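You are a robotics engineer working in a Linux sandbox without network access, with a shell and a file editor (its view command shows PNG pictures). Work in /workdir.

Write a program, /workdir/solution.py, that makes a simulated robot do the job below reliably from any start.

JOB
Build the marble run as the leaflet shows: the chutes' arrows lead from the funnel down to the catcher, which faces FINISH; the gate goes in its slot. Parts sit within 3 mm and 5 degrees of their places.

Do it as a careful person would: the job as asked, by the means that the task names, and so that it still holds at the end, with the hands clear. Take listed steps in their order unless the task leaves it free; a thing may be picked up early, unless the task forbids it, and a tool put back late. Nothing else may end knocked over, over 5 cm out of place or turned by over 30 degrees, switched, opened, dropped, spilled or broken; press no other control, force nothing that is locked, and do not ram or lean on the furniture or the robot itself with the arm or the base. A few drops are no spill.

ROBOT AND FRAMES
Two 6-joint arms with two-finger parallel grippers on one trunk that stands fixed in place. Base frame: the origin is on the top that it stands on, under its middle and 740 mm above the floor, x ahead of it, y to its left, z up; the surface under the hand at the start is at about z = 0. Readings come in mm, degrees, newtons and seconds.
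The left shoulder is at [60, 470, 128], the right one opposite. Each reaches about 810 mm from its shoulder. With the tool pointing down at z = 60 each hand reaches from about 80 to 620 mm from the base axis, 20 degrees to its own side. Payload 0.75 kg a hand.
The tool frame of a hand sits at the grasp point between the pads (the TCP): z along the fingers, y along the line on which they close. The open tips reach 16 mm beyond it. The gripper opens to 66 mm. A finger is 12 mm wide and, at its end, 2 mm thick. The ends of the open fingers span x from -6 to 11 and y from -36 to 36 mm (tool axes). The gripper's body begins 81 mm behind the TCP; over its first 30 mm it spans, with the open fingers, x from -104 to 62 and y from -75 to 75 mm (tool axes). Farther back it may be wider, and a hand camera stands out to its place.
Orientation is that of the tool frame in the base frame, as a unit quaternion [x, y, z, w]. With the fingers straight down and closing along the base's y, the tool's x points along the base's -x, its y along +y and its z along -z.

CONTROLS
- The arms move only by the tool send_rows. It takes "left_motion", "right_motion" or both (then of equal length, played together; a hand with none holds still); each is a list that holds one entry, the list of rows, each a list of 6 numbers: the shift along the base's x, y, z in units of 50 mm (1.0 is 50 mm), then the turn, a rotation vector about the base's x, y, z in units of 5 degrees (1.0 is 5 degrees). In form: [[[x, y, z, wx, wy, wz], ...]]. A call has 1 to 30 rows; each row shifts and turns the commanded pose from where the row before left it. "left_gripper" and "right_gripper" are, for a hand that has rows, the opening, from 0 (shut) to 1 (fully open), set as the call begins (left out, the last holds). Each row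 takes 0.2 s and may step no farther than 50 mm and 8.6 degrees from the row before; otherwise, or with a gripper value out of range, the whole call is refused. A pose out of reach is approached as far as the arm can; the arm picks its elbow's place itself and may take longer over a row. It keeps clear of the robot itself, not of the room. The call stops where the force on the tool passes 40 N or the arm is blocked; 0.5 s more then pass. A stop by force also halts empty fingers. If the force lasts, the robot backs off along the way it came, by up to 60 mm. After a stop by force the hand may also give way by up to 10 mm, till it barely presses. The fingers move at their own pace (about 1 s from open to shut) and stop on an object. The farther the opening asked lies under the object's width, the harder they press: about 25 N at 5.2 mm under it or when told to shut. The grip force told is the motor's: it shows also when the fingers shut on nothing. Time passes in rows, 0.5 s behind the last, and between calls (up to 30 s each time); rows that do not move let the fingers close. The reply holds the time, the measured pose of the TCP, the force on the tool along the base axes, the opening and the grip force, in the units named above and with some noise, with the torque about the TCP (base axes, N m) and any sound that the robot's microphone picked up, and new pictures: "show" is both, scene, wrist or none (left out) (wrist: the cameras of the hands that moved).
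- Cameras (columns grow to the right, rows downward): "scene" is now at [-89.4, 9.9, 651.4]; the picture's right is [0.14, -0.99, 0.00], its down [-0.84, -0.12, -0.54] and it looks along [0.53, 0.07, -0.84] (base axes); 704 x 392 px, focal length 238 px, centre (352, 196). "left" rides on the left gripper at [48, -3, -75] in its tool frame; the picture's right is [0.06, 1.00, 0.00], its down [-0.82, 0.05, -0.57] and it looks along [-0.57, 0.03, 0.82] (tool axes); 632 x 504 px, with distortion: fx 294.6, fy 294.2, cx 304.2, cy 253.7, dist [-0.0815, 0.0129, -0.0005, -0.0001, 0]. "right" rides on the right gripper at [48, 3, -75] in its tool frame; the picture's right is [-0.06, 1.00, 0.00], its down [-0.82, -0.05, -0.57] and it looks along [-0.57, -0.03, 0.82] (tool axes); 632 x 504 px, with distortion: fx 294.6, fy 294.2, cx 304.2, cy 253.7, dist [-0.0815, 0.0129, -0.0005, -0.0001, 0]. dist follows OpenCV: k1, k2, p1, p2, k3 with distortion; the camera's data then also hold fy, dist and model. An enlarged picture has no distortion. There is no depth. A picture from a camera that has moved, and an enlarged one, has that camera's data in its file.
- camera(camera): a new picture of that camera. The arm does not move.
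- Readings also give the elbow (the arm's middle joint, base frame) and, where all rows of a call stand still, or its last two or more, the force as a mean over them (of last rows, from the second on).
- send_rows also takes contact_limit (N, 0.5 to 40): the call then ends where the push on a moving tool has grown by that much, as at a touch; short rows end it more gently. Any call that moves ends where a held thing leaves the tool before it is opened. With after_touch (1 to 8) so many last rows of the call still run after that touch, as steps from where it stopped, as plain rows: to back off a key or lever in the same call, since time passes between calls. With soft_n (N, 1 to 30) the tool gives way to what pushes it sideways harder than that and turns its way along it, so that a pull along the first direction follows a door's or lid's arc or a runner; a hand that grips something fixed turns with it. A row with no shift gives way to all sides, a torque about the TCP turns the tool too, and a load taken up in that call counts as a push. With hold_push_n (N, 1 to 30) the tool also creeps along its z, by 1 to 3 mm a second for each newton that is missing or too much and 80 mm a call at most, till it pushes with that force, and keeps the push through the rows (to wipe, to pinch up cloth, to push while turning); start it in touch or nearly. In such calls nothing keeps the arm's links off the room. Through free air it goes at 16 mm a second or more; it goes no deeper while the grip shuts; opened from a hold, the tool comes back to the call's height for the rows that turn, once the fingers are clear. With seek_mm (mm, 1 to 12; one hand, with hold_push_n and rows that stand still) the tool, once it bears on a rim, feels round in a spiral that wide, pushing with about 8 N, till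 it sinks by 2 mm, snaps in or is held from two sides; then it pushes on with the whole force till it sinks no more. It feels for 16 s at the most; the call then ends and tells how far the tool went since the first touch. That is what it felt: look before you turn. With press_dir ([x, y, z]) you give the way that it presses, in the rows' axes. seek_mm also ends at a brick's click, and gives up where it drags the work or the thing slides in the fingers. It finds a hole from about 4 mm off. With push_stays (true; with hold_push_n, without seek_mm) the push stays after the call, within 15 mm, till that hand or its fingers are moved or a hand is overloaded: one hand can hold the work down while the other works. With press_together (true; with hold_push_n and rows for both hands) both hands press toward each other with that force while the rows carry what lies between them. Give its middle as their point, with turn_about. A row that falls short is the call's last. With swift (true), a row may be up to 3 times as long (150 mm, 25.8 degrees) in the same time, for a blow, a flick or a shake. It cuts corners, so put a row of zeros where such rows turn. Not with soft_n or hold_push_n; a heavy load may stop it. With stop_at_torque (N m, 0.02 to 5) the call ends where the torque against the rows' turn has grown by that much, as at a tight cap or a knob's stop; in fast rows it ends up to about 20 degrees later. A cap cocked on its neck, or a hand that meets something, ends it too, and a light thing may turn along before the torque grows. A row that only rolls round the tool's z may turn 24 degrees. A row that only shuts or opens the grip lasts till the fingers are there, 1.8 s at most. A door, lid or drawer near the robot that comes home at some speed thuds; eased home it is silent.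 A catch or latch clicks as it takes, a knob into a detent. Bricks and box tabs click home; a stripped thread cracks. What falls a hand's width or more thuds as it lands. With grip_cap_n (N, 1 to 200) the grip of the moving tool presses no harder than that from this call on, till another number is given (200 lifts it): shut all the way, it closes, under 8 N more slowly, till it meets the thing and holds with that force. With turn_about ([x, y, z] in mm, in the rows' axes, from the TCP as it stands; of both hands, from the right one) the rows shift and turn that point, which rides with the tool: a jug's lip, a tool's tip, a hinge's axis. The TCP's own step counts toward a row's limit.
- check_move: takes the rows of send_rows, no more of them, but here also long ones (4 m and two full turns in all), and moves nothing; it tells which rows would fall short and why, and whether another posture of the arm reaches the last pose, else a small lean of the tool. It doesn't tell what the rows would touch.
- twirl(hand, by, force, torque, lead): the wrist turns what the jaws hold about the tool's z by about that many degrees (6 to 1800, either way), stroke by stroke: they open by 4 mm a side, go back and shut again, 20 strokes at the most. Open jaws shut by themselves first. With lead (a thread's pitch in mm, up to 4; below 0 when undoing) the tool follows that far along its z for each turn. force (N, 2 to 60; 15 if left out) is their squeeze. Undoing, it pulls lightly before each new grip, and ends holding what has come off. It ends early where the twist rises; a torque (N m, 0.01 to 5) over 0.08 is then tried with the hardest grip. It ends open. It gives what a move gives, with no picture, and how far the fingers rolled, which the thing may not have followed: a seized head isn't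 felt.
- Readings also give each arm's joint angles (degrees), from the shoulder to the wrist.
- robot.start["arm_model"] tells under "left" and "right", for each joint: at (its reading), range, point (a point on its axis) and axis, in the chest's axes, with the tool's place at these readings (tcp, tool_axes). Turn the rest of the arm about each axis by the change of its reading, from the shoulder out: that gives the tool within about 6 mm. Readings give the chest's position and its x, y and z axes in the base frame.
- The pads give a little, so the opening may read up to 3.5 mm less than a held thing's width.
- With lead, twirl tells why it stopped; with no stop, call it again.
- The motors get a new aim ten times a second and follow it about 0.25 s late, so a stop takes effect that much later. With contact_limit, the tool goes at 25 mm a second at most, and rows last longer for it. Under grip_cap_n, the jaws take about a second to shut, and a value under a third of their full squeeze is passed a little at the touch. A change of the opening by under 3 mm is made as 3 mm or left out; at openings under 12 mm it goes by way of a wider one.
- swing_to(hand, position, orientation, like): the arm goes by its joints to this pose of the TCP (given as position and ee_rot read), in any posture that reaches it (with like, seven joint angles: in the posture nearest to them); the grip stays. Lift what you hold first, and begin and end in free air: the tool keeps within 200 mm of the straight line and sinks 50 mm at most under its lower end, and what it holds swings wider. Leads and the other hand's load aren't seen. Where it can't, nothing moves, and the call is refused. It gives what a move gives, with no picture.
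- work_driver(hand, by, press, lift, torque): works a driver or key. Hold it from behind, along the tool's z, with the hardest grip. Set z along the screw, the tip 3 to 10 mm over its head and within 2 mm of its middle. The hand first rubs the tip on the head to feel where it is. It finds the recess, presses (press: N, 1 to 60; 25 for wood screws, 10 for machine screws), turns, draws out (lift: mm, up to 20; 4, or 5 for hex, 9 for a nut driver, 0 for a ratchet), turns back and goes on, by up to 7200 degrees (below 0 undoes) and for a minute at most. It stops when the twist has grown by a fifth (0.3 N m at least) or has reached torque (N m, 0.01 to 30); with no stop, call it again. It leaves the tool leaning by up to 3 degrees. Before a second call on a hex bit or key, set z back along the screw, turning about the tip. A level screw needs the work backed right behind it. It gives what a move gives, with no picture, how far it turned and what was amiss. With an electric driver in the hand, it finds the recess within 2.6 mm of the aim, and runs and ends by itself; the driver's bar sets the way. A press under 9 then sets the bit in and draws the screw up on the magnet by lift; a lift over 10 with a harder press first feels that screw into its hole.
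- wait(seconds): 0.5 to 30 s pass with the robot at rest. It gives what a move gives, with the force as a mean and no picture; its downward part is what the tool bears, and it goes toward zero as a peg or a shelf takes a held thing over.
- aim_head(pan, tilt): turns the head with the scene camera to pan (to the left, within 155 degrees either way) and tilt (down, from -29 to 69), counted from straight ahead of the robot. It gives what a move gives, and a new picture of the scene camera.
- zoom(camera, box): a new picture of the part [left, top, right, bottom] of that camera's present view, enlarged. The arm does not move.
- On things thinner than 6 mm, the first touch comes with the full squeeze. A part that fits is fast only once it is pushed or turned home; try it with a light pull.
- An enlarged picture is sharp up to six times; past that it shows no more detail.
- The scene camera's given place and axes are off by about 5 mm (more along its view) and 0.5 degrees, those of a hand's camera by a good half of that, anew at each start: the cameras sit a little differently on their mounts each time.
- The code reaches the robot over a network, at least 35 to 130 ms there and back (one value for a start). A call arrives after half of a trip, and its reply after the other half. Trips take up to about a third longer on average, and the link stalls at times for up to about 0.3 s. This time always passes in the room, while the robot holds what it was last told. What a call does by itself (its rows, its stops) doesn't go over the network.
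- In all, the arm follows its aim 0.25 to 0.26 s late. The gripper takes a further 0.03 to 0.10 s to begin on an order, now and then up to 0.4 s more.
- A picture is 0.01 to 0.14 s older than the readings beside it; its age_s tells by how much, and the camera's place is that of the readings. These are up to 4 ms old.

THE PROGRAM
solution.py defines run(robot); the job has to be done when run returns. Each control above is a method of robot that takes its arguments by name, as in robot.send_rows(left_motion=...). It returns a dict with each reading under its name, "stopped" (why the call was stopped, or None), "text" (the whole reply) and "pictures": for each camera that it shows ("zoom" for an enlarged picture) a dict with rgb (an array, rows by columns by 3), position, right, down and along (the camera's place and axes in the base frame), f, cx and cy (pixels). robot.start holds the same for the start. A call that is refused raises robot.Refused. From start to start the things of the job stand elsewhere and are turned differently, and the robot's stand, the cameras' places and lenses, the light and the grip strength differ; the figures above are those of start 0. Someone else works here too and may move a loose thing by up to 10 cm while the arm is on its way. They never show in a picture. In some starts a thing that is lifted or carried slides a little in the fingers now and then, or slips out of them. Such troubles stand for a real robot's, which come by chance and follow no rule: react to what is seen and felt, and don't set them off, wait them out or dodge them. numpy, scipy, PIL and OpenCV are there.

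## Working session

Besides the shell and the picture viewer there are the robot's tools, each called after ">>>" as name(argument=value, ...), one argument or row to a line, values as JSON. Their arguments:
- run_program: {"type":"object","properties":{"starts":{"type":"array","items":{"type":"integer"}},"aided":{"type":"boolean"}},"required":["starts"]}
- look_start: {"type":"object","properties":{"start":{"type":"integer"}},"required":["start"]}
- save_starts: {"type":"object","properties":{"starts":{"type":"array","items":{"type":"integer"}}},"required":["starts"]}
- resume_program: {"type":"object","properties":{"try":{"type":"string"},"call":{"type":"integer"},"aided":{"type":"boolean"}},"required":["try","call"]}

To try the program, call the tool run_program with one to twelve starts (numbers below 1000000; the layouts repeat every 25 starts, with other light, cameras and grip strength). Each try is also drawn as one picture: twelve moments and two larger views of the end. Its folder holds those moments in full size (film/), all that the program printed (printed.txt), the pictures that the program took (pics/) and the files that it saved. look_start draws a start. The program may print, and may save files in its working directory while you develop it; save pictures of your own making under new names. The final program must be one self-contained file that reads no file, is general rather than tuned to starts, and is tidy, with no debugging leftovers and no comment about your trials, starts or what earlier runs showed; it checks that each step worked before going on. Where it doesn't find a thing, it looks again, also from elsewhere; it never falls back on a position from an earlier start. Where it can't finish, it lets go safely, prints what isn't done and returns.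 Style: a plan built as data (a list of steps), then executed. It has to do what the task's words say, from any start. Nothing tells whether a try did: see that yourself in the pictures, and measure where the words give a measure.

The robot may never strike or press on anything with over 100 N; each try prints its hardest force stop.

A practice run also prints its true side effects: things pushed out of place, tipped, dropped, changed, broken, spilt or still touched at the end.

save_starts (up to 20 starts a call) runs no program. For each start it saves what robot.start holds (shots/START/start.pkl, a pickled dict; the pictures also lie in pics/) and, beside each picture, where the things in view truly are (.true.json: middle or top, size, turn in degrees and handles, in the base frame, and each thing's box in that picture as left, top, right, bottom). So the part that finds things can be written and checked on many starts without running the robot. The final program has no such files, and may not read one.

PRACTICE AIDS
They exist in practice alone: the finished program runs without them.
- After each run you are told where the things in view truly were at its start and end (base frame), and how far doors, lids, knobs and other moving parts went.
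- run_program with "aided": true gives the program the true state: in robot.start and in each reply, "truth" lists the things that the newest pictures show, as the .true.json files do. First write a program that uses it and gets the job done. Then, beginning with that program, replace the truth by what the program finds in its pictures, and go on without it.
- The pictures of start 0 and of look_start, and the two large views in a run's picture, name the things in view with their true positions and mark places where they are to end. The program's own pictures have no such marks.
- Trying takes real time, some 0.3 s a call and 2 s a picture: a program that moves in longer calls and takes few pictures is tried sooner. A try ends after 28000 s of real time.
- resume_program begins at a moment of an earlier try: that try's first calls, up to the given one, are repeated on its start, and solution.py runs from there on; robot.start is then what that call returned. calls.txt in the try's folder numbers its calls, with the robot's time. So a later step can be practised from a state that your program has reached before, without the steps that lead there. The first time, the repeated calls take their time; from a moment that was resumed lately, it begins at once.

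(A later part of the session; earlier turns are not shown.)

View /workdir/pics/m1.png

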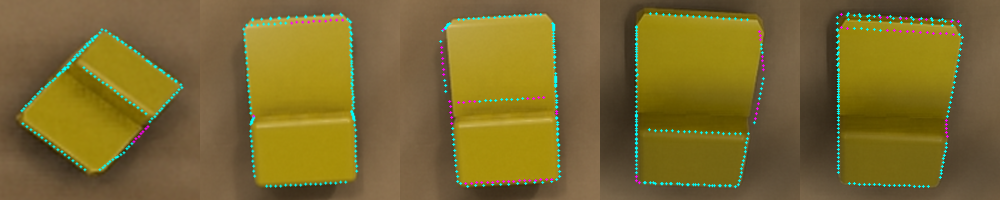

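```bash
cd /workdir && cat build.sh && wc -l src/* && grep -n "def " src/g_build.py
```

```text
#!/bin/bash
# usage: build.sh [extra file]; concatenates src/*.py (and an extra file) into solution.py
cd /workdir && cat src/*.py $@ > solution.py && python3 -c "import ast;ast.parse(open('/workdir/solution.py').read())"
  107 src/a_geom.py
  268 src/b_shapes.py
  297 src/c_vision.py
  353 src/d_bench.py
  227 src/e_arm.py
  234 src/f_plan.py
  447 src/g_build.py
 1933 total
19:    def goal(self):
25:    def __str__(self):
40:def supports(step):
47:    def __init__(self, robot):
52:    def pending(self):
57:    def travel(self, arm, goal, **options):
64:    def view_from(self, arm, q):
70:    def park(self):
80:    def scene(self, pan, tilt):
88:    def missing(self):
94:    def find_missing(self, view, doubted=()):
102:    def check_built(self, view):
111:    def survey(self):
131:    def look_about(self):
154:    def calibrate(self, arm):
182:    def sight_loose(self, view, part, T, first):
191:    def sight_held(self, arm, view):
206:    def sight_place(self, view, move, step, T):
223:    def take(self, move):
253:    def let_go(self, arm, **options):
261:    def has_room(self, arm, tool):
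265:    def set_down(self, arm, stance):
281:    def line_up(self, move, step, aside):
297:    def press_home(self, move, step, tool):
317:    def seat(self, move, step):
339:    def next_move(self, step):
345:        def strain(part, T):
349:        def total_strain(part):
370:    def advance(self, step):
386:    def free_hands(self):
402:    def take_stock(self):
413:    def build(self):
430:    def finish(self):
440:def run(robot):
```

```bash
cd /workdir && cat src/g_build.py
```

```text
# ---------------------------------------------------------------- the job

@dataclass(frozen=True)
class Step:
    """A part, its storey, and its socket or the sockets that it runs from and to.

    In mm: rise is its height over the storey's floor and entry how deep it goes in; it has to be within play of
    its place before it is lowered, and to end no more than slack above it.
    """
    kind: str
    storey: int
    sockets: str
    rise: float = 0.0
    entry: float = SPIGOT
    play: float = 0.8
    slack: float = 1.7

    def goal(self):
        """The part's pose in the board's frame. What stands on one socket faces FINISH, at the board's -x edge."""
        ends = np.array([SOCKETS[name] for name in self.sockets])
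        yaw = heading(ends[-1] - ends[0]) if len(ends) > 1 else 180
        return pose((*ends.mean(0), SOCKET_TOP - SPIGOT + STOREY * self.storey + self.rise), rot("z", yaw))

    def __str__(self):
        return f"{self.kind} on {' to '.join(self.sockets)}, storey {self.storey}"


# Socket A is the one by FINISH, B the one beside it, and C the far one.
PLAN = [
    Step("catcher", 0, "A"), Step("column", 0, "B"), Step("column", 0, "C"),
    Step("blue chute", 1, "CA"), Step("column", 1, "B"),
    Step("red chute", 2, "BC"), Step("column", 2, "A"),
    Step("purple chute", 3, "AB"), Step("column", 3, "C"),
    Step("green chute", 4, "CA"),
    Step("gate", 4, "CA", rise=SLOT_FLOOR, entry=12.0, play=0.5, slack=2.2), Step("funnel", 5, "C"),
]


def supports(step):
    """The steps whose parts this step's part stands on."""
    earlier = [other for other in PLAN[:PLAN.index(step)] if not other.rise]
    return {[other for other in earlier if socket in other.sockets][-1] for socket in step.sockets if step.storey}


class Builder:
    def __init__(self, robot):
        self.robot, self.bench = robot, Bench(make_kinds())
        self.arms = [Arm(robot, side) for side in ("left", "right")]
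        self.planner, self.done, self.board_seen = Planner(self.bench, self.arms), {}, None

    def pending(self):
        return [step for step in PLAN if step not in self.done]

    # ---- getting about

    def travel(self, arm, goal, **options):
        """Take an arm to a posture, with the other arm out of its way."""
        for other in self.arms:
            if other is not arm and other.q[0] * other.park[0] < -200:
                other.follow(self.planner.path(other, other.park * [0, 1, 1, 1, 1, 1]))
        arm.follow(self.planner.path(arm, goal), **options)

    def view_from(self, arm, q):
        """What the hand's camera sees from a posture, or None where no clear path leads there."""
        with suppress(NoPath):
            self.travel(arm, q, opening=66, show="wrist")
            return arm.look()

    def park(self):
        """Swing both arms out of the scene camera's view."""
        for arm in self.arms:
            if abs(arm.q - arm.park).max() > 4 and self.bench.board is None:
                arm.follow([np.r_[arm.q[0], arm.park[1:5], arm.q[5]], arm.park])
            elif abs(arm.q - arm.park).max() > 4:
                arm.follow(self.planner.path(arm, arm.park))

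    # ---- taking stock

    def scene(self, pan, tilt):
        """A sharp picture of the whole view of the scene camera, put together from enlarged tiles."""
        height, width = self.robot.aim_head(pan=pan, tilt=tilt)["pictures"]["scene"]["rgb"].shape[:2]
        w, h = width // 4, height // 4
        tiles = [[self.robot.zoom(camera="scene", box=[i * w, j * h, (i + 1) * w, (j + 1) * h])["pictures"]["zoom"]
                  for i in range(4)] for j in range(4)]
        return View({**tiles[0][0], "rgb": np.vstack([np.hstack([tile["rgb"] for tile in row]) for row in tiles])})

    def missing(self):
        """How many parts of each kind are neither built in nor known to lie where they can be got at."""
        names = [step.kind for step in self.pending()]
        counts = {name: names.count(name) - sum(part.of_use for part in self.bench.loose(name)) for name in names}
        return {name: count for name, count in counts.items() if count > 0}

    def find_missing(self, view, doubted=()):
        found = []
        for name, count in self.missing().items():
            places = [self.bench.board @ step.goal() for step in self.pending()
                      if step.kind == name and self.done and supports(step) <= set(self.done)]
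            found += self.bench.find(view, self.bench.kinds[name], count, places, doubted)
        return found

    def check_built(self, view):
        """Strike out the steps whose parts are seen to be gone."""
        for step in reversed(PLAN):
            part = self.done.get(step)
            if part and not any(step in supports(other) for other in self.done):
                fit = sight(view, part.kind, [(part.T, (2, 2, 2, 1, 1, 2))], self.bench.others(part))
                if fit.count > 40 and fit.match < 0.35:
                    self.bench.parts.remove(self.done.pop(step))

    def survey(self):
        """Take stock anew with the scene camera. Parts that it cannot see are taken to be where they last were."""
        bench = self.bench
        self.park()
        for pan, tilt in ((0, 60), (-15, 52), (15, 66)):
            bench.view = self.scene(pan, tilt)
            if bench.find_board(bench.view):
                break
        else:
            raise Trouble("the board is not to be seen")
        if bench.leaflet is None:
            bench.find_surroundings(bench.view)
        before, bench.parts = bench.loose(), list(self.done.values())
        self.check_built(bench.view)
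        self.find_missing(bench.view, bench.vacated)
        for part in before:
            if part.merit and part.kind.name in self.missing() and part.apart_from(bench.parts, bench.view):
                bench.parts.append(part)
        bench.find_clutter(bench.view)

    def look_about(self):
        """Search with the hands' cameras, where a part was last and where the scene camera does not see.

        A doubtful find is looked at again, and counts only once two views show it in the same pose.
        """
        bench = self.bench
        lost = [(*part.middle[:2], PLATE + 12) for part in bench.vacated if part.kind.name in self.missing()]
        places, glimpsed, looks = np.vstack([*lost[-1:], bench.unseen_places()]), [], 0
        while self.missing() and len(places) and looks < 40:
            target, places = places[0], places[1:]
            options = [(arm, q) for arm in self.arms for q in self.planner.viewpoints(arm, target, 6)[:1]]
            view = options and self.view_from(*min(options, key=lambda option: awkwardness(option[1])))
            if view:
                looks += 1
                central = np.linalg.norm(view.pixels(places) - view.centre, axis=1) < 0.7 * view.f[0]
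                close = np.linalg.norm(places - view.T[:3, 3], axis=1) < 340
                places = places[~(central & close & view.sees(places, bench.fixtures() + bench.others()))]
                for part in self.find_missing(view):
                    if part.merit < CERTAIN and not any(map(part.is_like, glimpsed)):
                        bench.parts.remove(part)
                        glimpsed.append(part)
                        places = np.vstack([part.middle, places])

    def calibrate(self, arm):
        """Learn, from sights of the board and of the fingers, where the hand truly is for given readings."""
        bench, spread = self.bench, np.array([22, 22, 8, 3, 3, 3])
        postures = self.planner.varied_viewpoints(arm, bench.board[:3, 3] + (PLATE + 1) * UP, 7)
        for view in filter(None, (self.view_from(arm, q) for q in postures)):
            fit = Fit(bench.board)
            for shrink in (1, 0.5, 0.25):
                if fit.match < 0.8:
                    narrower = shrink * spread / (1 + len(arm.sights))
                    closer = locate(view, bench.board_shape, fit.T, narrower, bench.others())
                    fit = max(fit, closer, key=lambda f: f.match)
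            if fit.match > 0.6:
                arm.learn_errors(view, bench.board, fit)
                view.balance(fit.T, bench.others())
                arm.gain = view.gain
        if len(arm.sights) < 4:
            raise Trouble(f"the {arm.side} camera does not find the board")
        for opening, spread in ((66, 1.5), (36, 1)):
            if opening < 66:
                arm.set_fingers(opening, show="wrist")
            view = arm.look()
            view.blockers = []
            fit = locate(view, make_fingers(round(arm.gap, 1)), arm.tool, spread * np.array([1, 1, 1, 0.1, 0.1, 0.1]))
            if fit.match > 0.6:
                arm.adopt(arm.errors, inv(fit.T) @ view.T)

    # ---- close looks

    def sight_loose(self, view, part, T, first):
        """The pose of a loose part near T, or None. It also settles which way a chute's arrow points."""
        spreads = [loosely(T, 5, 1.5, 0.5, 3), loosely(T, 8, 4, 4, 8)] if first else [loosely(T, 1.5, 1.5, 0.5, 1.5)]
        ways = [T, T @ pose(R=rot("z", 180))] if "chute" in part.kind.name else [T]
        fits = [sight(view.near, part.kind, [(way, spread) for spread in spreads], self.bench.others(part))
                for way in ways]
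        fit = fits[-1] if fits[-1].match > fits[0].match + 0.02 else fits[0]
        return fit.T if fit.match > 0.5 else None

    def sight_held(self, arm, view):
        """See how the part sits in the fingers now."""
        if not arm.holds():
            raise Trouble(f"the {arm.held.kind.name} is not in the fingers")
        square, last = arm.tool @ arm.grip.squared(arm.hold), arm.tool @ arm.hold
        R = np.square(arm.hold[:3, :3].T)
        guesses = [(T, np.sqrt(np.r_[R @ np.square(shift), R @ np.square(turn)])) for T, shift, turn in (
            (square, (1, 0.4, 1), (0.5, 1.5, 0.5)), (last, (2, 1, 2), (3, 3, 3)),
            (shifted(square, -8 * UP), (6, 1, 6), (3, 8, 3)), (shifted(last, -12 * UP), (9, 2, 9), (8, 16, 8)))]
        fit = sight(view.near, arm.held.kind, guesses)
        if fit.match < 0.5:
            raise Trouble(f"the {arm.held.kind.name} sits askew in the fingers")
        arm.hold = inv(arm.tool) @ fit.T
        return fit.T

    def sight_place(self, view, move, step, T):
        """The place for a move's part, which is now at pose T, as this view and the last ones show the marble run."""
        bench, part, below = self.bench, move.part, [self.done[other] for other in supports(step)]
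        blockers = [(part.kind.shape, T)]
        blockers += [(other.kind.shape, other.T) for other in bench.loose() if other is not part]
        for spread in np.outer((1, 3), (1.5, 1.5, 1.5, 0.3, 0.3, 0.3)):
            fit = locate(view, bench.structure(), self.board_seen, spread, blockers)
            if fit.match > 0.6 or fit.count < 15:
                if below:
                    fit = refine(view.near, bench.structure(below), fit.T, fit.T, (0.5, 0.5, 0.3, 0.1, 0.1, 0.2),
                                 bench.others(part, *below) + blockers[:1], (2, 2) if view.near is view else (4, 3, 2))
                self.board_seen = fit.T
                return fit.T @ inv(bench.board) @ move.put.T
        raise Trouble("the marble run is not as it was")

    # ---- handling

    def take(self, move):
        """Pick a part up; tells False where it lies otherwise than the move was planned for."""
        arm, part, grip, T, skew = move.arm, move.part, move.grip, move.take.T, move.take.skew
        self.travel(arm, move.take.hover, opening=skew.opening(grip), show="wrist")
        for turn in itertools.count():
            view = arm.look(part)
            T = self.sight_loose(view, part, T, first=not turn)
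            if T is None:
                self.bench.forget(part)
                if turn or not self.bench.find(view, part.kind, 1, least=CERTAIN):
                    raise Trouble(f"the {part.kind.name} is not where it was")
                return False
            part.T, tool = T, skew.tool(T, grip)
            if np.linalg.norm(difference(T, move.take.T)) > (25 if turn else 14):
                if turn:
                    arm.rise(HOVER)
                return False
            if turn and np.linalg.norm(difference(arm.tool, tool)[:3]) < 1.8 + 0.4 * turn:
                break
            if turn == 8:
                raise Trouble(f"the {arm.side} hand does not get to the {part.kind.name}")
            way = [] if turn else [shifted(tool, (HOVER - 12) * UP), *grip.way_in(tool)]
            arm.reach(*way, tool, pace=12, show="wrist")
        arm.set_fingers(0)
        arm.held, arm.grip, arm.hold = part, grip, grip.squared(inv(arm.tool) @ T)
        arm.rise(HOVER - 6)
        if not arm.holds():
            raise Trouble(f"the {part.kind.name} is not in the fingers")
        return True

    def let_go(self, arm, **options):
        arm.held.T, arm.held = arm.tool @ arm.hold, None
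        arm.relax()
        arm.set_fingers(arm.grip.opening)
        for T in arm.grip.way_in(arm.tool)[-1:]:
            arm.reach(T, pace=12)
        arm.rise(HOVER - 6, **options)

    def has_room(self, arm, tool):
        q = arm.joints_for(tool)
        return q is not None and self.planner.crowding(arm, q, arm.gap, self.bench.obstacles(without=arm.held)) < np.inf

    def set_down(self, arm, stance):
        """Put the held part on the top: as planned or, where it has slid too far for that, as it hangs."""
        self.travel(arm, stance.hover, show="wrist")
        try:
            self.sight_held(arm, arm.look())
        except Trouble:
            if not arm.holds():
                raise
        tool = stance.T @ inv(arm.hold)
        if not self.has_room(arm, tool):
            tool = arm.tool_at(stance.q)
            tool = shifted(tool, UP * max(-moved(tool @ arm.hold, arm.held.kind.shape.corners())[:, 2].min(), 2))
        arm.reach(shifted(tool, 14 * UP), pace=12)
        arm.press(shifted(tool, -3 * UP))
        self.let_go(arm)

    def line_up(self, move, step, aside):
        """Bring the held part just over its place, or so far aside of it; returns the tool's pose to seat it."""
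        arm, kind = move.arm, move.part.kind
        for turn in range(9):
            view = arm.look()
            T = self.sight_held(arm, view)
            place = self.sight_place(view, move, step, T) @ pose((aside, 0, 0))
            tool, miss = place @ inv(arm.hold), moved(T, kind.feet) - moved(place, kind.feet)
            if np.linalg.norm(miss[:, :2], axis=1).max() < step.play + 0.1 * turn and miss[:, 2].max() < step.entry + 9:
                break
            if not self.has_room(arm, tool):
                raise Trouble(f"the {kind.name} has slid too far in the fingers")
            heights = (step.entry + 18, step.entry + 5) if miss[:, 2].min() > step.entry + 22 else (step.entry + 4.5,)
            arm.reach(*[shifted(tool, height * UP) for height in heights], pace=10, show="wrist")
        return tool

    def press_home(self, move, step, tool):
        """Lower the held part into its place, harder if it sticks on the way, and tell whether it may be let go.

        A soft arm that is aimed far down also pushes outward, so the harder press is aimed a little inward.
        """
        arm, feet = move.arm, move.part.kind.feet
        gently, harder = [(step.entry - 3) * UP, -5 * UP], [-14 * UP + 4 * arm.inward(tool)]
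        for shifts, slack in ((gently, step.slack), (harder, 0.4 * step.entry)):
            arm.press(*[shifted(tool, shift) for shift in shifts], show="wrist")
            view = arm.look()
            T = self.sight_held(arm, view)
            place = self.sight_place(view, move, step, T)
            miss, tool = moved(T, feet) - moved(place, feet), place @ inv(arm.hold)
            if np.linalg.norm(miss[:, :2], axis=1).max() > 3.5 or miss[:, 2].min() > step.entry - 2:
                break
            if miss[:, 2].max() < slack:
                return True
        arm.reach(shifted(arm.tool, (step.entry + 8) * UP), pace=8, show="wrist")
        return False

    def seat(self, move, step):
        """Put the held part in its place, let go, and see that it stays there."""
        arm, part, self.board_seen = move.arm, move.part, self.bench.board
        self.travel(arm, move.put.hover, show="wrist")
        if not any(self.press_home(move, step, self.line_up(move, step, aside)) for aside in (0, 1.2, -1.2, 2.4, -2.4)):
            raise Trouble(f"the {step.kind} does not go in")
        self.let_go(arm, show="wrist")
        view = arm.look(part)
        place = self.sight_place(view, move, step, part.T)
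        guesses = [(place, (0.7, 0.7, 1.5, 1, 1, 1)), (place, (3, 3, 4, 5, 5, 5))]
        fit = sight(view.near, part.kind, guesses, self.bench.others(part))
        if fit.match < 0.5:
            self.bench.parts.remove(part)
            raise Trouble(f"the {step.kind} has not stayed in its place")
        off = untwist(inv(place) @ fit.T)
        if np.linalg.norm(off[:2]) < 2.2 and off[2] < step.slack + 0.5 and np.linalg.norm(off[3:]) < 3.5:
            part.T, part.seated, self.done[step] = move.put.T, True, part
        else:
            part.T = fit.T

    # ---- carrying the plan out

    def next_move(self, step):
        """The move that best furthers a step: of its part, or else of a part that is in the way."""
        bench = self.bench
        parts = bench.loose(step.kind)
        goals = [bench.board @ other.goal() for other in self.pending() if other.kind == step.kind]

        def strain(part, T):
            shoulder = min((arm.shoulder for arm in self.arms), key=lambda p: np.linalg.norm(p - part.middle))
            return np.linalg.norm((T[:3, 3] - shoulder)[:2]) ** 3

        def total_strain(part):
            rest = [other for other in parts if other is not part]
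            return min(sum(map(strain, (part, *order), goals)) for order in itertools.permutations(rest))

        best = None
        for part in sorted(parts, key=lambda part: (not bench.over_board(part.middle, 10), total_strain(part))):
            move = self.planner.move(part, goals[0])
            if move and (best is None or move.cost < best.cost - 5):
                best = move
            if best and (best.cost < 6 or bench.over_board(best.part.middle, 10)):
                break
        near = [other for other in bench.loose() if other not in parts and (bench.over_board(other.middle, 10) or any(
            np.linalg.norm(other.middle - part.middle) < other.kind.radius + part.kind.radius + 30 for part in parts))]
        for other in near:
            best = best or self.planner.aside(other)
        if best is None:
            for part in parts:
                part.of_use = False
            raise Trouble(f"there is no {step.kind} within reach")
        return best

    def advance(self, step):
        """Make one move towards a step."""
        move = self.next_move(step)
        stance = move.take
        try:
            if self.take(move):
                stance = move.put
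                if move.final:
                    self.seat(move, step)
                else:
                    self.set_down(move.arm, move.put)
        except Trouble:
            self.planner.failures.append((move.arm, stance.T @ move.grip.T))
            move.part.merit = 0.0
            raise

    def free_hands(self):
        """Set down what is still held, and draw the hands up from wherever they were stopped."""
        for arm in self.arms:
            if arm.held and not arm.holds():
                arm.held.T = arm.tool @ arm.hold
                self.bench.parts.remove(arm.held)
                self.bench.vacated.append(Part(arm.held.kind, shifted(arm.held.T, 100 * UP)))
                arm.held = None
            if arm.tool[2, 3] < 260 and abs(arm.q[1:5] - arm.park[1:5]).max() > 4:
                arm.rise(30)
            if arm.held:
                move = self.planner.aside(arm.held, {(arm, arm.grip): Stance(arm.tool @ arm.hold, arm.q, arm.q, 0)})
                if move is None:
                    raise Trouble(f"there is no room to set the {arm.held.kind.name} down")
                self.set_down(arm, move.put)

    def take_stock(self):
        """Get to know where everything is, and where the hands truly are."""
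        self.free_hands()
        self.survey()
        for arm in self.arms:
            if len(arm.sights) < 4:
                self.calibrate(arm)
        self.bench.base = pose(np.mean([arm.base[:3, 3] for arm in self.arms], axis=0))
        self.look_about()
        self.bench.vacated = []

    def build(self):
        """Work through the plan, and take stock at the start, after each trouble and at the end."""
        troubles, sure = 0, False
        for _ in range(5 * len(PLAN)):
            try:
                if not sure or not self.pending():
                    self.take_stock()
                    sure = True
                if not self.pending():
                    return
                self.advance(self.pending()[0])
            except Trouble as trouble:
                print("Trouble:", trouble)
                troubles, sure = troubles + 1, False
                if troubles > 14:
                    return

    def finish(self):
        """Leave the hands empty and clear."""
        for _ in range(3):
            try:
                self.free_hands()
                return self.park()
            except Trouble as trouble:
                print("Trouble:", trouble)


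def run(robot):
    builder = Builder(robot)
    builder.build()
    builder.finish()
    for step in builder.pending():
        print("Not done:", step)
    if not builder.pending():
        print("The marble run is built.")
```

```bash
cd /workdir && cat src/b_shapes.py | sed -n 100,268p
```

```text
        return np.vstack([V for _, V, _, _ in self.pieces])


class Tube(Shape):
    """A shape that is hollow along its z axis; the edge of its lower opening shows through its mouths (z, radius)."""

    def __init__(self, colour, radius, mouths):
        super().__init__(colour)
        self.opening, self.mouths = Shape(), mouths
        self.opening.ring((0, 0, 0), radius)

    def visible_edges(self, eye):
        inner = self.opening.edges
        for z, radius in self.mouths:
            crossings = inner[:, :2] + (eye[:2] - inner[:, :2]) * z / max(eye[2], z)
            inner = inner[np.linalg.norm(crossings, axis=1) < radius]
        edges = np.vstack([np.hstack(super().visible_edges(eye)), inner])
        return edges[:, :3], edges[:, 3:]


SOCKETS = {"A": (-29.6, 65.0), "B": (-29.6, -65.0), "C": (83.0, 0.0)}
PLATE, SOCKET_TOP, SPIGOT, STOREY, SLOT_FLOOR = 21.3, 31.0, 8.0, 32.0, 15.0


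def make_board():
    s, w = Shape(), 114.6
    s.box((-w, -w, 0), (w, w, PLATE))
    s.line(*[(x * w, y * w, PLATE) for x, y in ((-1, -1), (1, -1), (1, 1), (-1, 1), (-1, -1))], step=3)
    for xy in SOCKETS.values():
        s.round(xy, PLATE, 22, SOCKET_TOP, 19, wall=False)
        for z, radius in ((PLATE, 22), (SOCKET_TOP, 19), (SOCKET_TOP, 16.3)):
            s.ring((*xy, z), radius)
    return s


def add_cup(s, x, notch=None):
    """A socket on a spigot; notch is the heading in which a trough leaves it."""
    s.round((x, 0), SPIGOT + 0.2, 19, 40, 19)
    s.round((x, 0), 0, 14.6, SPIGOT, 14.6, wall=False)
    for z, radius, gap in ((40, 19, 28), (40, 16.35, 32), (SPIGOT + 0.2, 19, 38)):
        s.ring((x, 0, z), radius, *((0, 360) if notch is None else (notch + gap, notch + 360 - gap)))


def make_column():
    s = Tube("white", 10.95, [(SPIGOT, 10.95), (38, 14.5)])
    add_cup(s, 0)
    return s


def make_catcher():
    s = Shape("teal")
    add_cup(s, 0, notch=0)
    s.box((16, -11, SPIGOT), (53.1, 11, 24.5))
    for x, y, z in ((53.1, 11, 24.5), (50.4, 8.1, 24.5), (53.1, 11, SPIGOT)):
        s.line((18, y, z), (x, y, z), (x, -y, z), (18, -y, z))
    return s


def make_funnel():
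    s = Shape("yellow")
    s.round((0, 0), 19.8, 28.4, 32, 28.4)
    s.round((0, 0), SPIGOT, 19, 19.8, 28.4)
    s.round((0, 0), 0, 14.6, SPIGOT, 14.6, wall=False)
    for z, radius in ((32, 28.4), (32, 25.4), (19.8, 28.4), (SPIGOT, 19)):
        s.ring((0, 0, z), radius)
    return s


def make_chute(colour, slotted):
    """Runs from its inlet at -x down to its outlet at +x, the way that its arrows point."""
    s = Shape(colour)
    add_cup(s, -65, notch=0)
    add_cup(s, 65, notch=180)

    def rim(x, y, below=0.0):
        return x, y, 26.75 - 0.053 * x - below

    s.piece([p for x in (-49, 49) for y in (-11, 11) for p in (rim(x, y, 12.3), (x, y, SPIGOT))])
    arrow = ((-42, 0), (-42, 1.45), (-21, 1.45), (-21, 3.15), (-11, 0))
    for side in (-1, 1):
        s.piece([p for x in (-49, 49) for y in (8, 11) for p in (rim(x, side * y), (x, side * y, SPIGOT))])
        for x0, x1 in ((-44, -9), (9, 44)) if slotted else ((-44, 44),):
            s.line(rim(x0, side * 11), rim(x1, side * 11))
            s.line(rim(x0, side * 8), rim(x1, side * 8))
            s.line((x0, side * 11, SPIGOT), (x1, side * 11, SPIGOT))
        s.line(*[rim(x, side * y, 12.2) for x, y in arrow], step=1.5)
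        if slotted:
            s.piece([p for x in (-7, 7) for y in (11, 13.9) for p in (rim(x, side * y), (x, side * y, SPIGOT))])
            for x, near, far in ((6.9, 11, 13.9), (1.9, 8, 11)):
                s.line(*[rim(a, side * y) for a, y in ((-x, near), (-x, far), (x, far), (x, near))], step=1.1)
    return s


def make_gate():
    """Stands on the tip of its blade, which lies across x."""
    s = Shape("yellow")
    s.rounded_box((-7, -10.5, 18.8), (7, 10.5, 32.8), 1.8)
    s.piece([(side * x, edge * y, z) for x, y, z in ((0.7, 9.6, 0), (1.6, 10.5, 0.9), (1.6, 10.5, 19))
             for side in (-1, 1) for edge in (-1, 1)])
    for side in (-1, 1):
        s.line((side * 0.7, -9.6, 0), (side * 0.7, 9.6, 0), step=1.6)
        s.line((side * 1.6, -10.5, 0.9), (side * 1.6, 10.5, 0.9), step=1.1)
        for edge in (-1, 1):
            s.line((side * 1.6, edge * 10.5, 0.9), (side * 1.6, edge * 10.5, 18.8), step=1.1)
    return s


def make_leaflet():
    """A card that leans back on its stand; the origin is the middle of its foot."""
    s = Shape()
    s.line((0, -210, 2), (0, 210, 2), (134, 210, 265), (134, -210, 265), (0, -210, 2), step=6)
    s.piece([(x, y, z) for x, z in ((0, 0), (0, 2), (134, 265), (195, 0)) for y in (-210, 210)])
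    return s


def make_robot():
    """The trunk and the arms' bases."""
    s = Shape()
    s.round((0, 0), 0, 46, 8, 46)
    s.round((0, 0), 0, 30, 150, 30)
    s.piece([(x + dx, y, z) for x, z in ((0, 110), (-150, 540)) for dx in (-22, 22) for y in (-20, 20)])
    for y in (-470, 470):
        s.round((60, y), 0, 108, 20, 108)
        s.round((60, y), 0, 72, 150, 62)
        s.box((-150, y - 48, 0), (20, y + 48, 75))
    return s


def make_keep_out():
    """Where the robot does not let a hand go."""
    s = Shape()
    s.round((0, 0), 0, 58, 50, 58)
    for y in (-470, 470):
        s.round((60, y), -20, 116, 93, 116)
        s.box((-170, y - 65, -20), (60, y + 65, 100))
    return s


@cache
def make_fingers(gap):
    """The fingers as the hand's camera sees them, in the tool frame."""
    s = Shape()
    for side in (-1, 1):
        def at(x, out, z):
            return x, side * (gap / 2 + out), z

        s.line(at(-1.05, 0, 15.3), at(-24.2, 6.5, -48), step=1.5)
        s.line(at(0, 0, 16.3), at(8, 0, 16.3), step=0.7)
        s.line(at(9, 2.9, 15.3), at(16.5, 19.1, -22), step=1.5)
        s.piece([at(-0.7, 0, 16.3), at(8.8, 0, 16.3), at(8.8, 2.4, 16.3), at(-28, 7.8, -60), at(22, 7, -60),
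                 at(23, 35, -58), at(-28, 35, -60)])
        s.piece([at(x, out, z) for x, z in ((33, -50), (30, -43), (23, -38), (0, -80), (33, -80)) for out in (6, 28)])
    return s


@cache
def hand_balls(gap):
    """The hand as balls (x, y, z, radius) in the tool frame: the fingers first, then the body."""
    fingers = []
    for z in (16.3, 10, 3, -5, -13, -22, -34, -48, -64):
        back, front, out = (np.interp(z, (-64, -48, -22, 16.3), v)
                            for v in ((-29, -24, -15, -1), (33, 31, 17, 9), (35, 30, 19, 2.5)))
        fingers += [(x, side * (gap / 2 + y), z, 0) for x in (back, (back + front) / 2, front)
                    for y in (0, out) for side in (-1, 1)]
    body = [(x, y, -98, 20) for x in (-16, 16) for y in (-58, -29, 0, 29, 58)]
    body += [(53, 0, -83, 17), (-52, 0, -112, 24), (-82, 0, -106, 28), (0, 0, -140, 38), (0, 0, -195, 48)]
    return np.array(fingers), np.array(body, float)
```

```bash
cd /workdir && cat src/a_geom.py && cat src/f_plan.py
```

```text
import copy
import itertools
from contextlib import suppress
from dataclasses import dataclass
from functools import cache

import cv2
import numpy as np
from scipy.optimize import least_squares
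from scipy.spatial import ConvexHull
from scipy.spatial.transform import Rotation

# ---------------------------------------------------------------- poses (4 x 4 matrices, mm and degrees)

UP = np.array([0.0, 0.0, 1.0])


def rot(axis, deg):
    c, s = np.cos(np.radians(deg)), np.sin(np.radians(deg))
    i, j = {"x": (1, 2), "y": (2, 0), "z": (0, 1)}[axis]
    R = np.eye(3)
    R[i, i], R[i, j], R[j, i], R[j, j] = c, -s, s, c
    return R


def pose(p=(0, 0, 0), R=np.eye(3)):
    T = np.eye(4)
    T[:3, :3], T[:3, 3] = R, p
    return T


def inv(T):
    return pose(-T[:3, :3].T @ T[:3, 3], T[:3, :3].T)


def moved(T, P):
    return np.asarray(P, float) @ T[:3, :3].T + T[:3, 3]


def placed(T, balls):
    return np.c_[moved(T, balls[:, :3]), balls[:, 3]]


def twist(v):
    return pose(v[:3], Rotation.from_rotvec(np.radians(v[3:])).as_matrix())


def untwist(T):
    return np.r_[T[:3, 3], np.degrees(Rotation.from_matrix(T[:3, :3]).as_rotvec())]


def shifted(T, d):
    return pose(T[:3, 3] + d, T[:3, :3])


def difference(A, B):
    """Shift and turn, in the outer frame, that take pose B to pose A."""
    return untwist(pose(A[:3, 3] - B[:3, 3], A[:3, :3] @ B[:3, :3].T))


def stepped(T, d):
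    return pose(T[:3, 3] + d[:3], twist(d)[:3, :3] @ T[:3, :3])


def heading(v):
    return np.degrees(np.arctan2(v[1], v[0]))


def angle(a, b):
    return np.degrees(np.arccos(np.clip(a @ b / np.linalg.norm(a) / np.linalg.norm(b), -1, 1)))


def pointing(p, yaw, lean=0.0):
    """Tool pose with the fingers down, swung by lean towards yaw; the camera is on the side away from yaw."""
    return pose(p, rot("z", yaw) @ rot("y", 180 - lean))


# ---------------------------------------------------------------- arm kinematics

UPPER_ARM, FOREARM, HAND, KINK = 305.94, 300.0, 200.0, 11.31
JOINT_LOW = np.array([-170.0, -100, 6, -170, 12, -171])
JOINT_HIGH = np.array([170.0, 66, 174, 170, 122, 171])


def chain(shoulder, q):
    """Elbow, wrist and tool pose at joint angles q."""
    waist = rot("z", q[0])
    elbow = shoulder + waist @ rot("y", q[1] + KINK)[:, 2] * UPPER_ARM
    fore = waist @ rot("y", q[1] + q[2])
    wrist = elbow + fore[:, 2] * FOREARM
    R = fore @ rot("z", q[3]) @ rot("y", q[4]) @ rot("z", q[5])
    return elbow, wrist, pose(wrist + R[:, 2] * HAND, R)


def solve_joints(shoulder, T):
    """Joint angles (elbow up, wrist bent down) for tool pose T, or None where the arm is too short."""
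    w = T[:3, 3] - T[:3, 2] * HAND - shoulder
    d = np.linalg.norm(w)
    if not 40 < d < UPPER_ARM + FOREARM - 0.5:
        return None
    at_shoulder = np.degrees(np.arccos((UPPER_ARM**2 + d * d - FOREARM**2) / (2 * UPPER_ARM * d)))
    at_elbow = np.degrees(np.arccos((UPPER_ARM**2 + FOREARM**2 - d * d) / (2 * UPPER_ARM * FOREARM)))
    q = [heading(w), angle(w, UP) - at_shoulder - KINK, 180 - at_elbow + KINK]
    M = (rot("z", q[0]) @ rot("y", q[1] + q[2])).T @ T[:3, :3]
    return np.array(q + [heading(M[:, 2]), angle(M[:, 2], UP), heading((-M[2, 0], M[2, 1]))])



# ---------------------------------------------------------------- choosing grips and paths

HOVER = 48.0


@dataclass(frozen=True)
class Skew:
    """How far a hand that is short of room stands aside of a grip, and turned; closing, the fingers square the part."""
    aside: float = 0.0
    turn: float = 0.0

    def tool(self, T, grip):
        square = T @ grip.T
        return stepped(square, np.r_[self.aside * square[:3, 1], 0, 0, self.turn])

    def opening(self, grip):
        return min(grip.opening + 2 * abs(self.aside) + 0.3 * abs(self.turn), 66)


SQUARE = Skew()
SKEWS = [Skew(aside, turn) for aside in (0, 10, -10) for turn in (0, 10, -10, 20, -20)]


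@dataclass
class Stance:
    """How a hand stands at a part: the part's pose as the grip counts it, and the joint angles there and above."""
    T: np.ndarray
    q: np.ndarray
    hover: np.ndarray
    cost: float
    skew: Skew = SQUARE


@dataclass
class Move:
    """One pick and place; it is final where it ends in the marble run rather than on the top."""
    part: Part
    arm: Arm
    grip: Grip
    take: Stance
    put: Stance
    final: bool
    cost: float


def short_of(value, wanted, unit):
    return (max(wanted - value, 0) / unit) ** 2


def awkwardness(q):
    return (short_of(q[2], 50, 20) + short_of(q[2], 35, 5) + short_of(q[4], 35, 12) + short_of(-q[4], -110, 8)
            + (q[3] / 70) ** 2 + short_of(-abs(q[5]), -135, 20) + (q[5] / 250) ** 2)


class Planner:
    def __init__(self, bench, arms):
        self.bench, self.arms, self.failures, self.rng = bench, arms, [], np.random.default_rng(0)

    def crowding(self, arm, q, opening, obstacles):
        fingers, body = arm.balls(q, opening)
        floor = np.where(self.bench.over_board(fingers[:, :3]), PLATE, 0)
        near = fingers[fingers[:, 2] - floor > 8]
        tips = obstacles.clearance(near if floor.any() and len(near) < len(fingers) else fingers, 12)
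        bulk = min(obstacles.clearance(body, 25), 2 * (body[:, 2] - body[:, 3]).min())
        leeway = arm.leeway(q, opening)
        if (fingers[:, 2] - floor).min() < 0.5 or tips < 1 or bulk < 3 or leeway < -10:
            return np.inf
        clutter = self.bench.clutter.clearance(np.vstack([fingers, body]), 8)
        return short_of(tips, 12, 4) + short_of(bulk, 25, 8) + short_of(clutter, 8, 5) + short_of(leeway, 10, 4)

    def stance(self, arm, kind, T, grip, obstacles, limit=np.inf, skews=(SQUARE,)):
        """The best way for an arm to take that grip on a part at pose T, if there is one that costs under limit."""
        reachable = []
        for twin, skew in itertools.product(kind.twins, skews):
            tool = skew.tool(T @ twin, grip)
            q = arm.joints_for(tool, 3) if tool[2, 2] < -0.3 and abs(tool[2, 1]) < 0.3 else None
            hover = None if q is None else arm.joints_for(shifted(tool, HOVER * UP), 1)
            if hover is not None and abs(hover - q).max() < 35:
                failed = sum(who is arm and np.linalg.norm(difference(tool, at)) < 25 for who, at in self.failures)
                cost = (awkwardness(q) + awkwardness(hover)) / 2 + 40 * tool[2, 1] ** 2 + 4 * failed
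                if skew != SQUARE:
                    fingers = placed(inv(T @ twin) @ tool, hand_balls(round(skew.opening(grip)))[0])
                    cost += 3 + (skew.turn / 10) ** 2 if kind.shape.clearance(fingers) > 3 else np.inf
                reachable.append(Stance(T @ twin, q, hover, cost, skew))
        best = None
        for stance in sorted(reachable, key=lambda s: s.cost):
            if stance.cost < limit:
                stance.cost += self.crowding(arm, stance.q, stance.skew.opening(grip), obstacles)
                if stance.cost < limit:
                    best, limit = stance, stance.cost
        return best

    def stances(self, kind, T, obstacles, skews=(SQUARE,)):
        found = {(arm, grip): self.stance(arm, kind, T, grip, obstacles, skews=skews)
                 for arm in self.arms for grip in kind.grips}
        return {key: stance for key, stance in found.items() if stance}

    def takes(self, part, obstacles):
        """The ways to pick a part up; skewed ones too, where the square ones are all poor."""
        found = self.stances(part.kind, part.T, obstacles)
        if all(stance.cost > 10 for stance in found.values()):
            found = self.stances(part.kind, part.T, obstacles, SKEWS)
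        return found

    def cheapest(self, kind, T, obstacles, costs, limit):
        """Of the arms and grips that cost so much at a move's other end, the best: (cost, arm, grip, stance at T)."""
        best = None
        for (arm, grip), cost in sorted(costs.items(), key=lambda item: item[1] + item[0][1].oddness):
            sunk = cost + grip.oddness
            stance = self.stance(arm, kind, T, grip, obstacles, limit - sunk) if sunk < limit else None
            if stance:
                limit = sunk + stance.cost
                best = limit, arm, grip, stance
        return best

    def free_places(self, kind, rest, obstacles, count):
        """Poses in which a part can be set down on a clear patch of the top, with what their tightness costs."""
        rng, bench, yaws = self.rng, self.bench, np.arange(0, 360, 15)
        T0 = kind.lying(rest, 0, np.zeros(3))
        for _ in range(20 * count):
            place = rng.uniform(40, 560), np.clip(rng.normal(0, 170), -340, 340), 0
            T = pose(place, rot("z", rng.choice(yaws))) @ T0
            balls = placed(T, kind.balls)
            gap = min(obstacles.clearance(balls, 35), bench.clutter.clearance(balls, 35))
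            if gap > 12 and not bench.over_board(balls[:, :3], 12).any() and bench.on_top(balls[:, :3]).all():
                yield T, short_of(gap, 35, 15)
                count -= 1
                if not count:
                    return

    def by_way_of_the_top(self, part, rest, takes, onward, obstacles, limit, tries):
        """The first of two moves, which sets the part down for one of the arms and grips whose costs onward holds."""
        kind, best = part.kind, None
        costs, onward = ({key: cost for key, cost in costs.items() if kind.slant(key[1], [rest]) < 0.7}
                         for costs in ({key: stance.cost for key, stance in takes.items()}, onward))
        for T, cost in self.free_places(kind, rest, obstacles, tries * bool(costs and onward)):
            second = self.cheapest(kind, T, obstacles, onward, limit - cost)
            first = second and self.cheapest(kind, T, obstacles, costs, limit - cost - second[0])
            if first:
                limit, (_, arm, grip, stance) = cost + first[0] + second[0], first
                best = Move(part, arm, grip, takes[arm, grip], stance, False, limit + 7)
        return best

    def aside(self, part, takes=None):
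        """A move that leaves a part nearer to its usual way up, or else where it can be turned that way."""
        kind, obstacles = part.kind, self.bench.obstacles(without=part)
        takes = takes or self.takes(part, obstacles)
        for rank, rest in enumerate(kind.rests):
            slants = {grip: kind.slant(grip, kind.rests[:rank or 1]) for grip in kind.grips}
            onward = {(arm, grip): 20 + 8 * slant
                      for arm in self.arms for grip, slant in slants.items() if slant < 0.55}
            move = self.by_way_of_the_top(part, rest, takes, onward, obstacles, np.inf, 100)
            if move:
                return move
        return None

    def move(self, part, goal):
        """The next move that brings a part towards its goal, or None."""
        obstacles = self.bench.obstacles(without=part)
        takes, puts = self.takes(part, obstacles), self.stances(part.kind, goal, obstacles)
        puts = {(arm, grip): stance for (arm, grip), stance in puts.items() if grip.firm}
        if not takes or not puts:
            return None
        moves = [Move(part, arm, grip, take, puts[arm, grip], True, take.cost + puts[arm, grip].cost + grip.oddness)
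                 for (arm, grip), take in takes.items() if (arm, grip) in puts]
        best = min(moves, key=lambda move: move.cost, default=None)
        limit = best.cost - 7 if best else np.inf
        if limit > min(s.cost for s in takes.values()) + min(s.cost for s in puts.values()):
            onward = {key: stance.cost for key, stance in puts.items()}
            best = self.by_way_of_the_top(part, part.kind.rests[0], takes, onward, obstacles, limit, 260) or best
        return best or self.aside(part, takes)

    def gap_at(self, arm, q, obstacles):
        """The room around an arm, allowing for what it holds to slide down, and for a loose part to be anywhere."""
        balls = np.vstack(arm.balls(q, arm.gap))
        load = placed(arm.tool_at(q) @ arm.hold, arm.held.kind.balls) if arm.held else balls[:0]
        floor = min((balls[:, 2] - balls[:, 3]).min(), load[:, 2].min(initial=np.inf)) - 25
        return min(obstacles.clearance(np.vstack([balls, load, load - [0, 0, 18, 0]]), 30), floor,
                   arm.leeway(q, arm.gap) + 10)

    def raised(self, arm, q):
        """Joint angles higher and higher above q, drawn in where the arm is too short, and the tucked posture."""
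        T, steps = arm.tool_at(q), [[]]
        for rise in (30, 70, 120, 180):
            for pull in (0, 0.3, 0.7, 1.2, -0.3, -0.7):
                up = arm.joints_for(shifted(T, rise * (UP + pull * arm.inward(T))), 1)
                if up is not None and abs(up - q).max() < 60:
                    steps.append([up])
                    break
        return steps + [steps[-1] + [np.r_[q[0], arm.park[1:5], q[5]]]]

    def path(self, arm, goal):
        """Joint waypoints to the goal that keep clear of everything, no higher than need be."""
        obstacles = self.bench.obstacles(without=arm.held)
        ends = [self.gap_at(arm, q, obstacles) for q in (arm.q, goal)]
        pairs = itertools.product(enumerate(self.raised(arm, arm.q)), enumerate(self.raised(arm, goal)))
        best, widest = None, -np.inf
        for (_, leaving), (_, coming) in sorted(pairs, key=lambda pair: pair[0][0] + pair[1][0]):
            path, least = [arm.q, *leaving, *coming[::-1], goal], np.inf
            for a, b in zip(path, path[1:]):
                for q in np.linspace(a, b, int(abs(b - a) @ [8, 8, 7, 3, 3, 1.5] / 22) + 2)[1:]:
                    if least > widest:
                        wanted = min(24, *[gap - 2 + 0.25 * np.linalg.norm((arm.tool_at(q) - arm.tool_at(end))[:2, 3])
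                                           for gap, end in zip(ends, (arm.q, goal))])
                        least = min(least, self.gap_at(arm, q, obstacles) - wanted)
            if least >= 0:
                return path[1:]
            if least > widest:
                best, widest = path[1:], least
        if widest < -16:
            raise NoPath(f"the {arm.side} arm has no clear path")
        return best

    def viewpoints(self, arm, target, count):
        """Up to count postures from which the hand's camera sees the target from a short way off."""
        rng, obstacles, found = self.rng, self.bench.obstacles(), []
        for _ in range(16 * count if np.linalg.norm(target - arm.shoulder) < 750 else 0):
            R = (rot("z", heading(target - arm.shoulder)) @ rot("x", rng.uniform(-22, 22))
                 @ pointing(target, 0, rng.uniform(-10, 40))[:3, :3] @ rot("z", rng.uniform(-140, 140)))
            eye = target - R @ [-0.4, 0, 0.92] * rng.uniform(200, 280)
            q = arm.joints_for(pose(eye - R @ arm.lens[:3, 3], R), 8)
            if (q is not None and q[2] > 40 and arm.tool_at(q)[2, 3] > 130 and len(found) < count
                    and not obstacles.hides(target[None], eye, 0)[0] and self.gap_at(arm, q, obstacles) >= 30):
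                found.append(q)
        return sorted(found, key=awkwardness)

    def varied_viewpoints(self, arm, target, count):
        """Viewpoints that are as unlike each other as may be."""
        found = self.viewpoints(arm, target, 150)
        chosen = found[:1]
        while len(chosen) < min(count, len(found)):
            chosen.append(max(found, key=lambda q: min(np.linalg.norm((q - c) * [2, 1, 1, 1, 1, 0.5]) for c in chosen)))
        return chosen[:1] + sorted(chosen[1:], key=lambda q: q[5])
```

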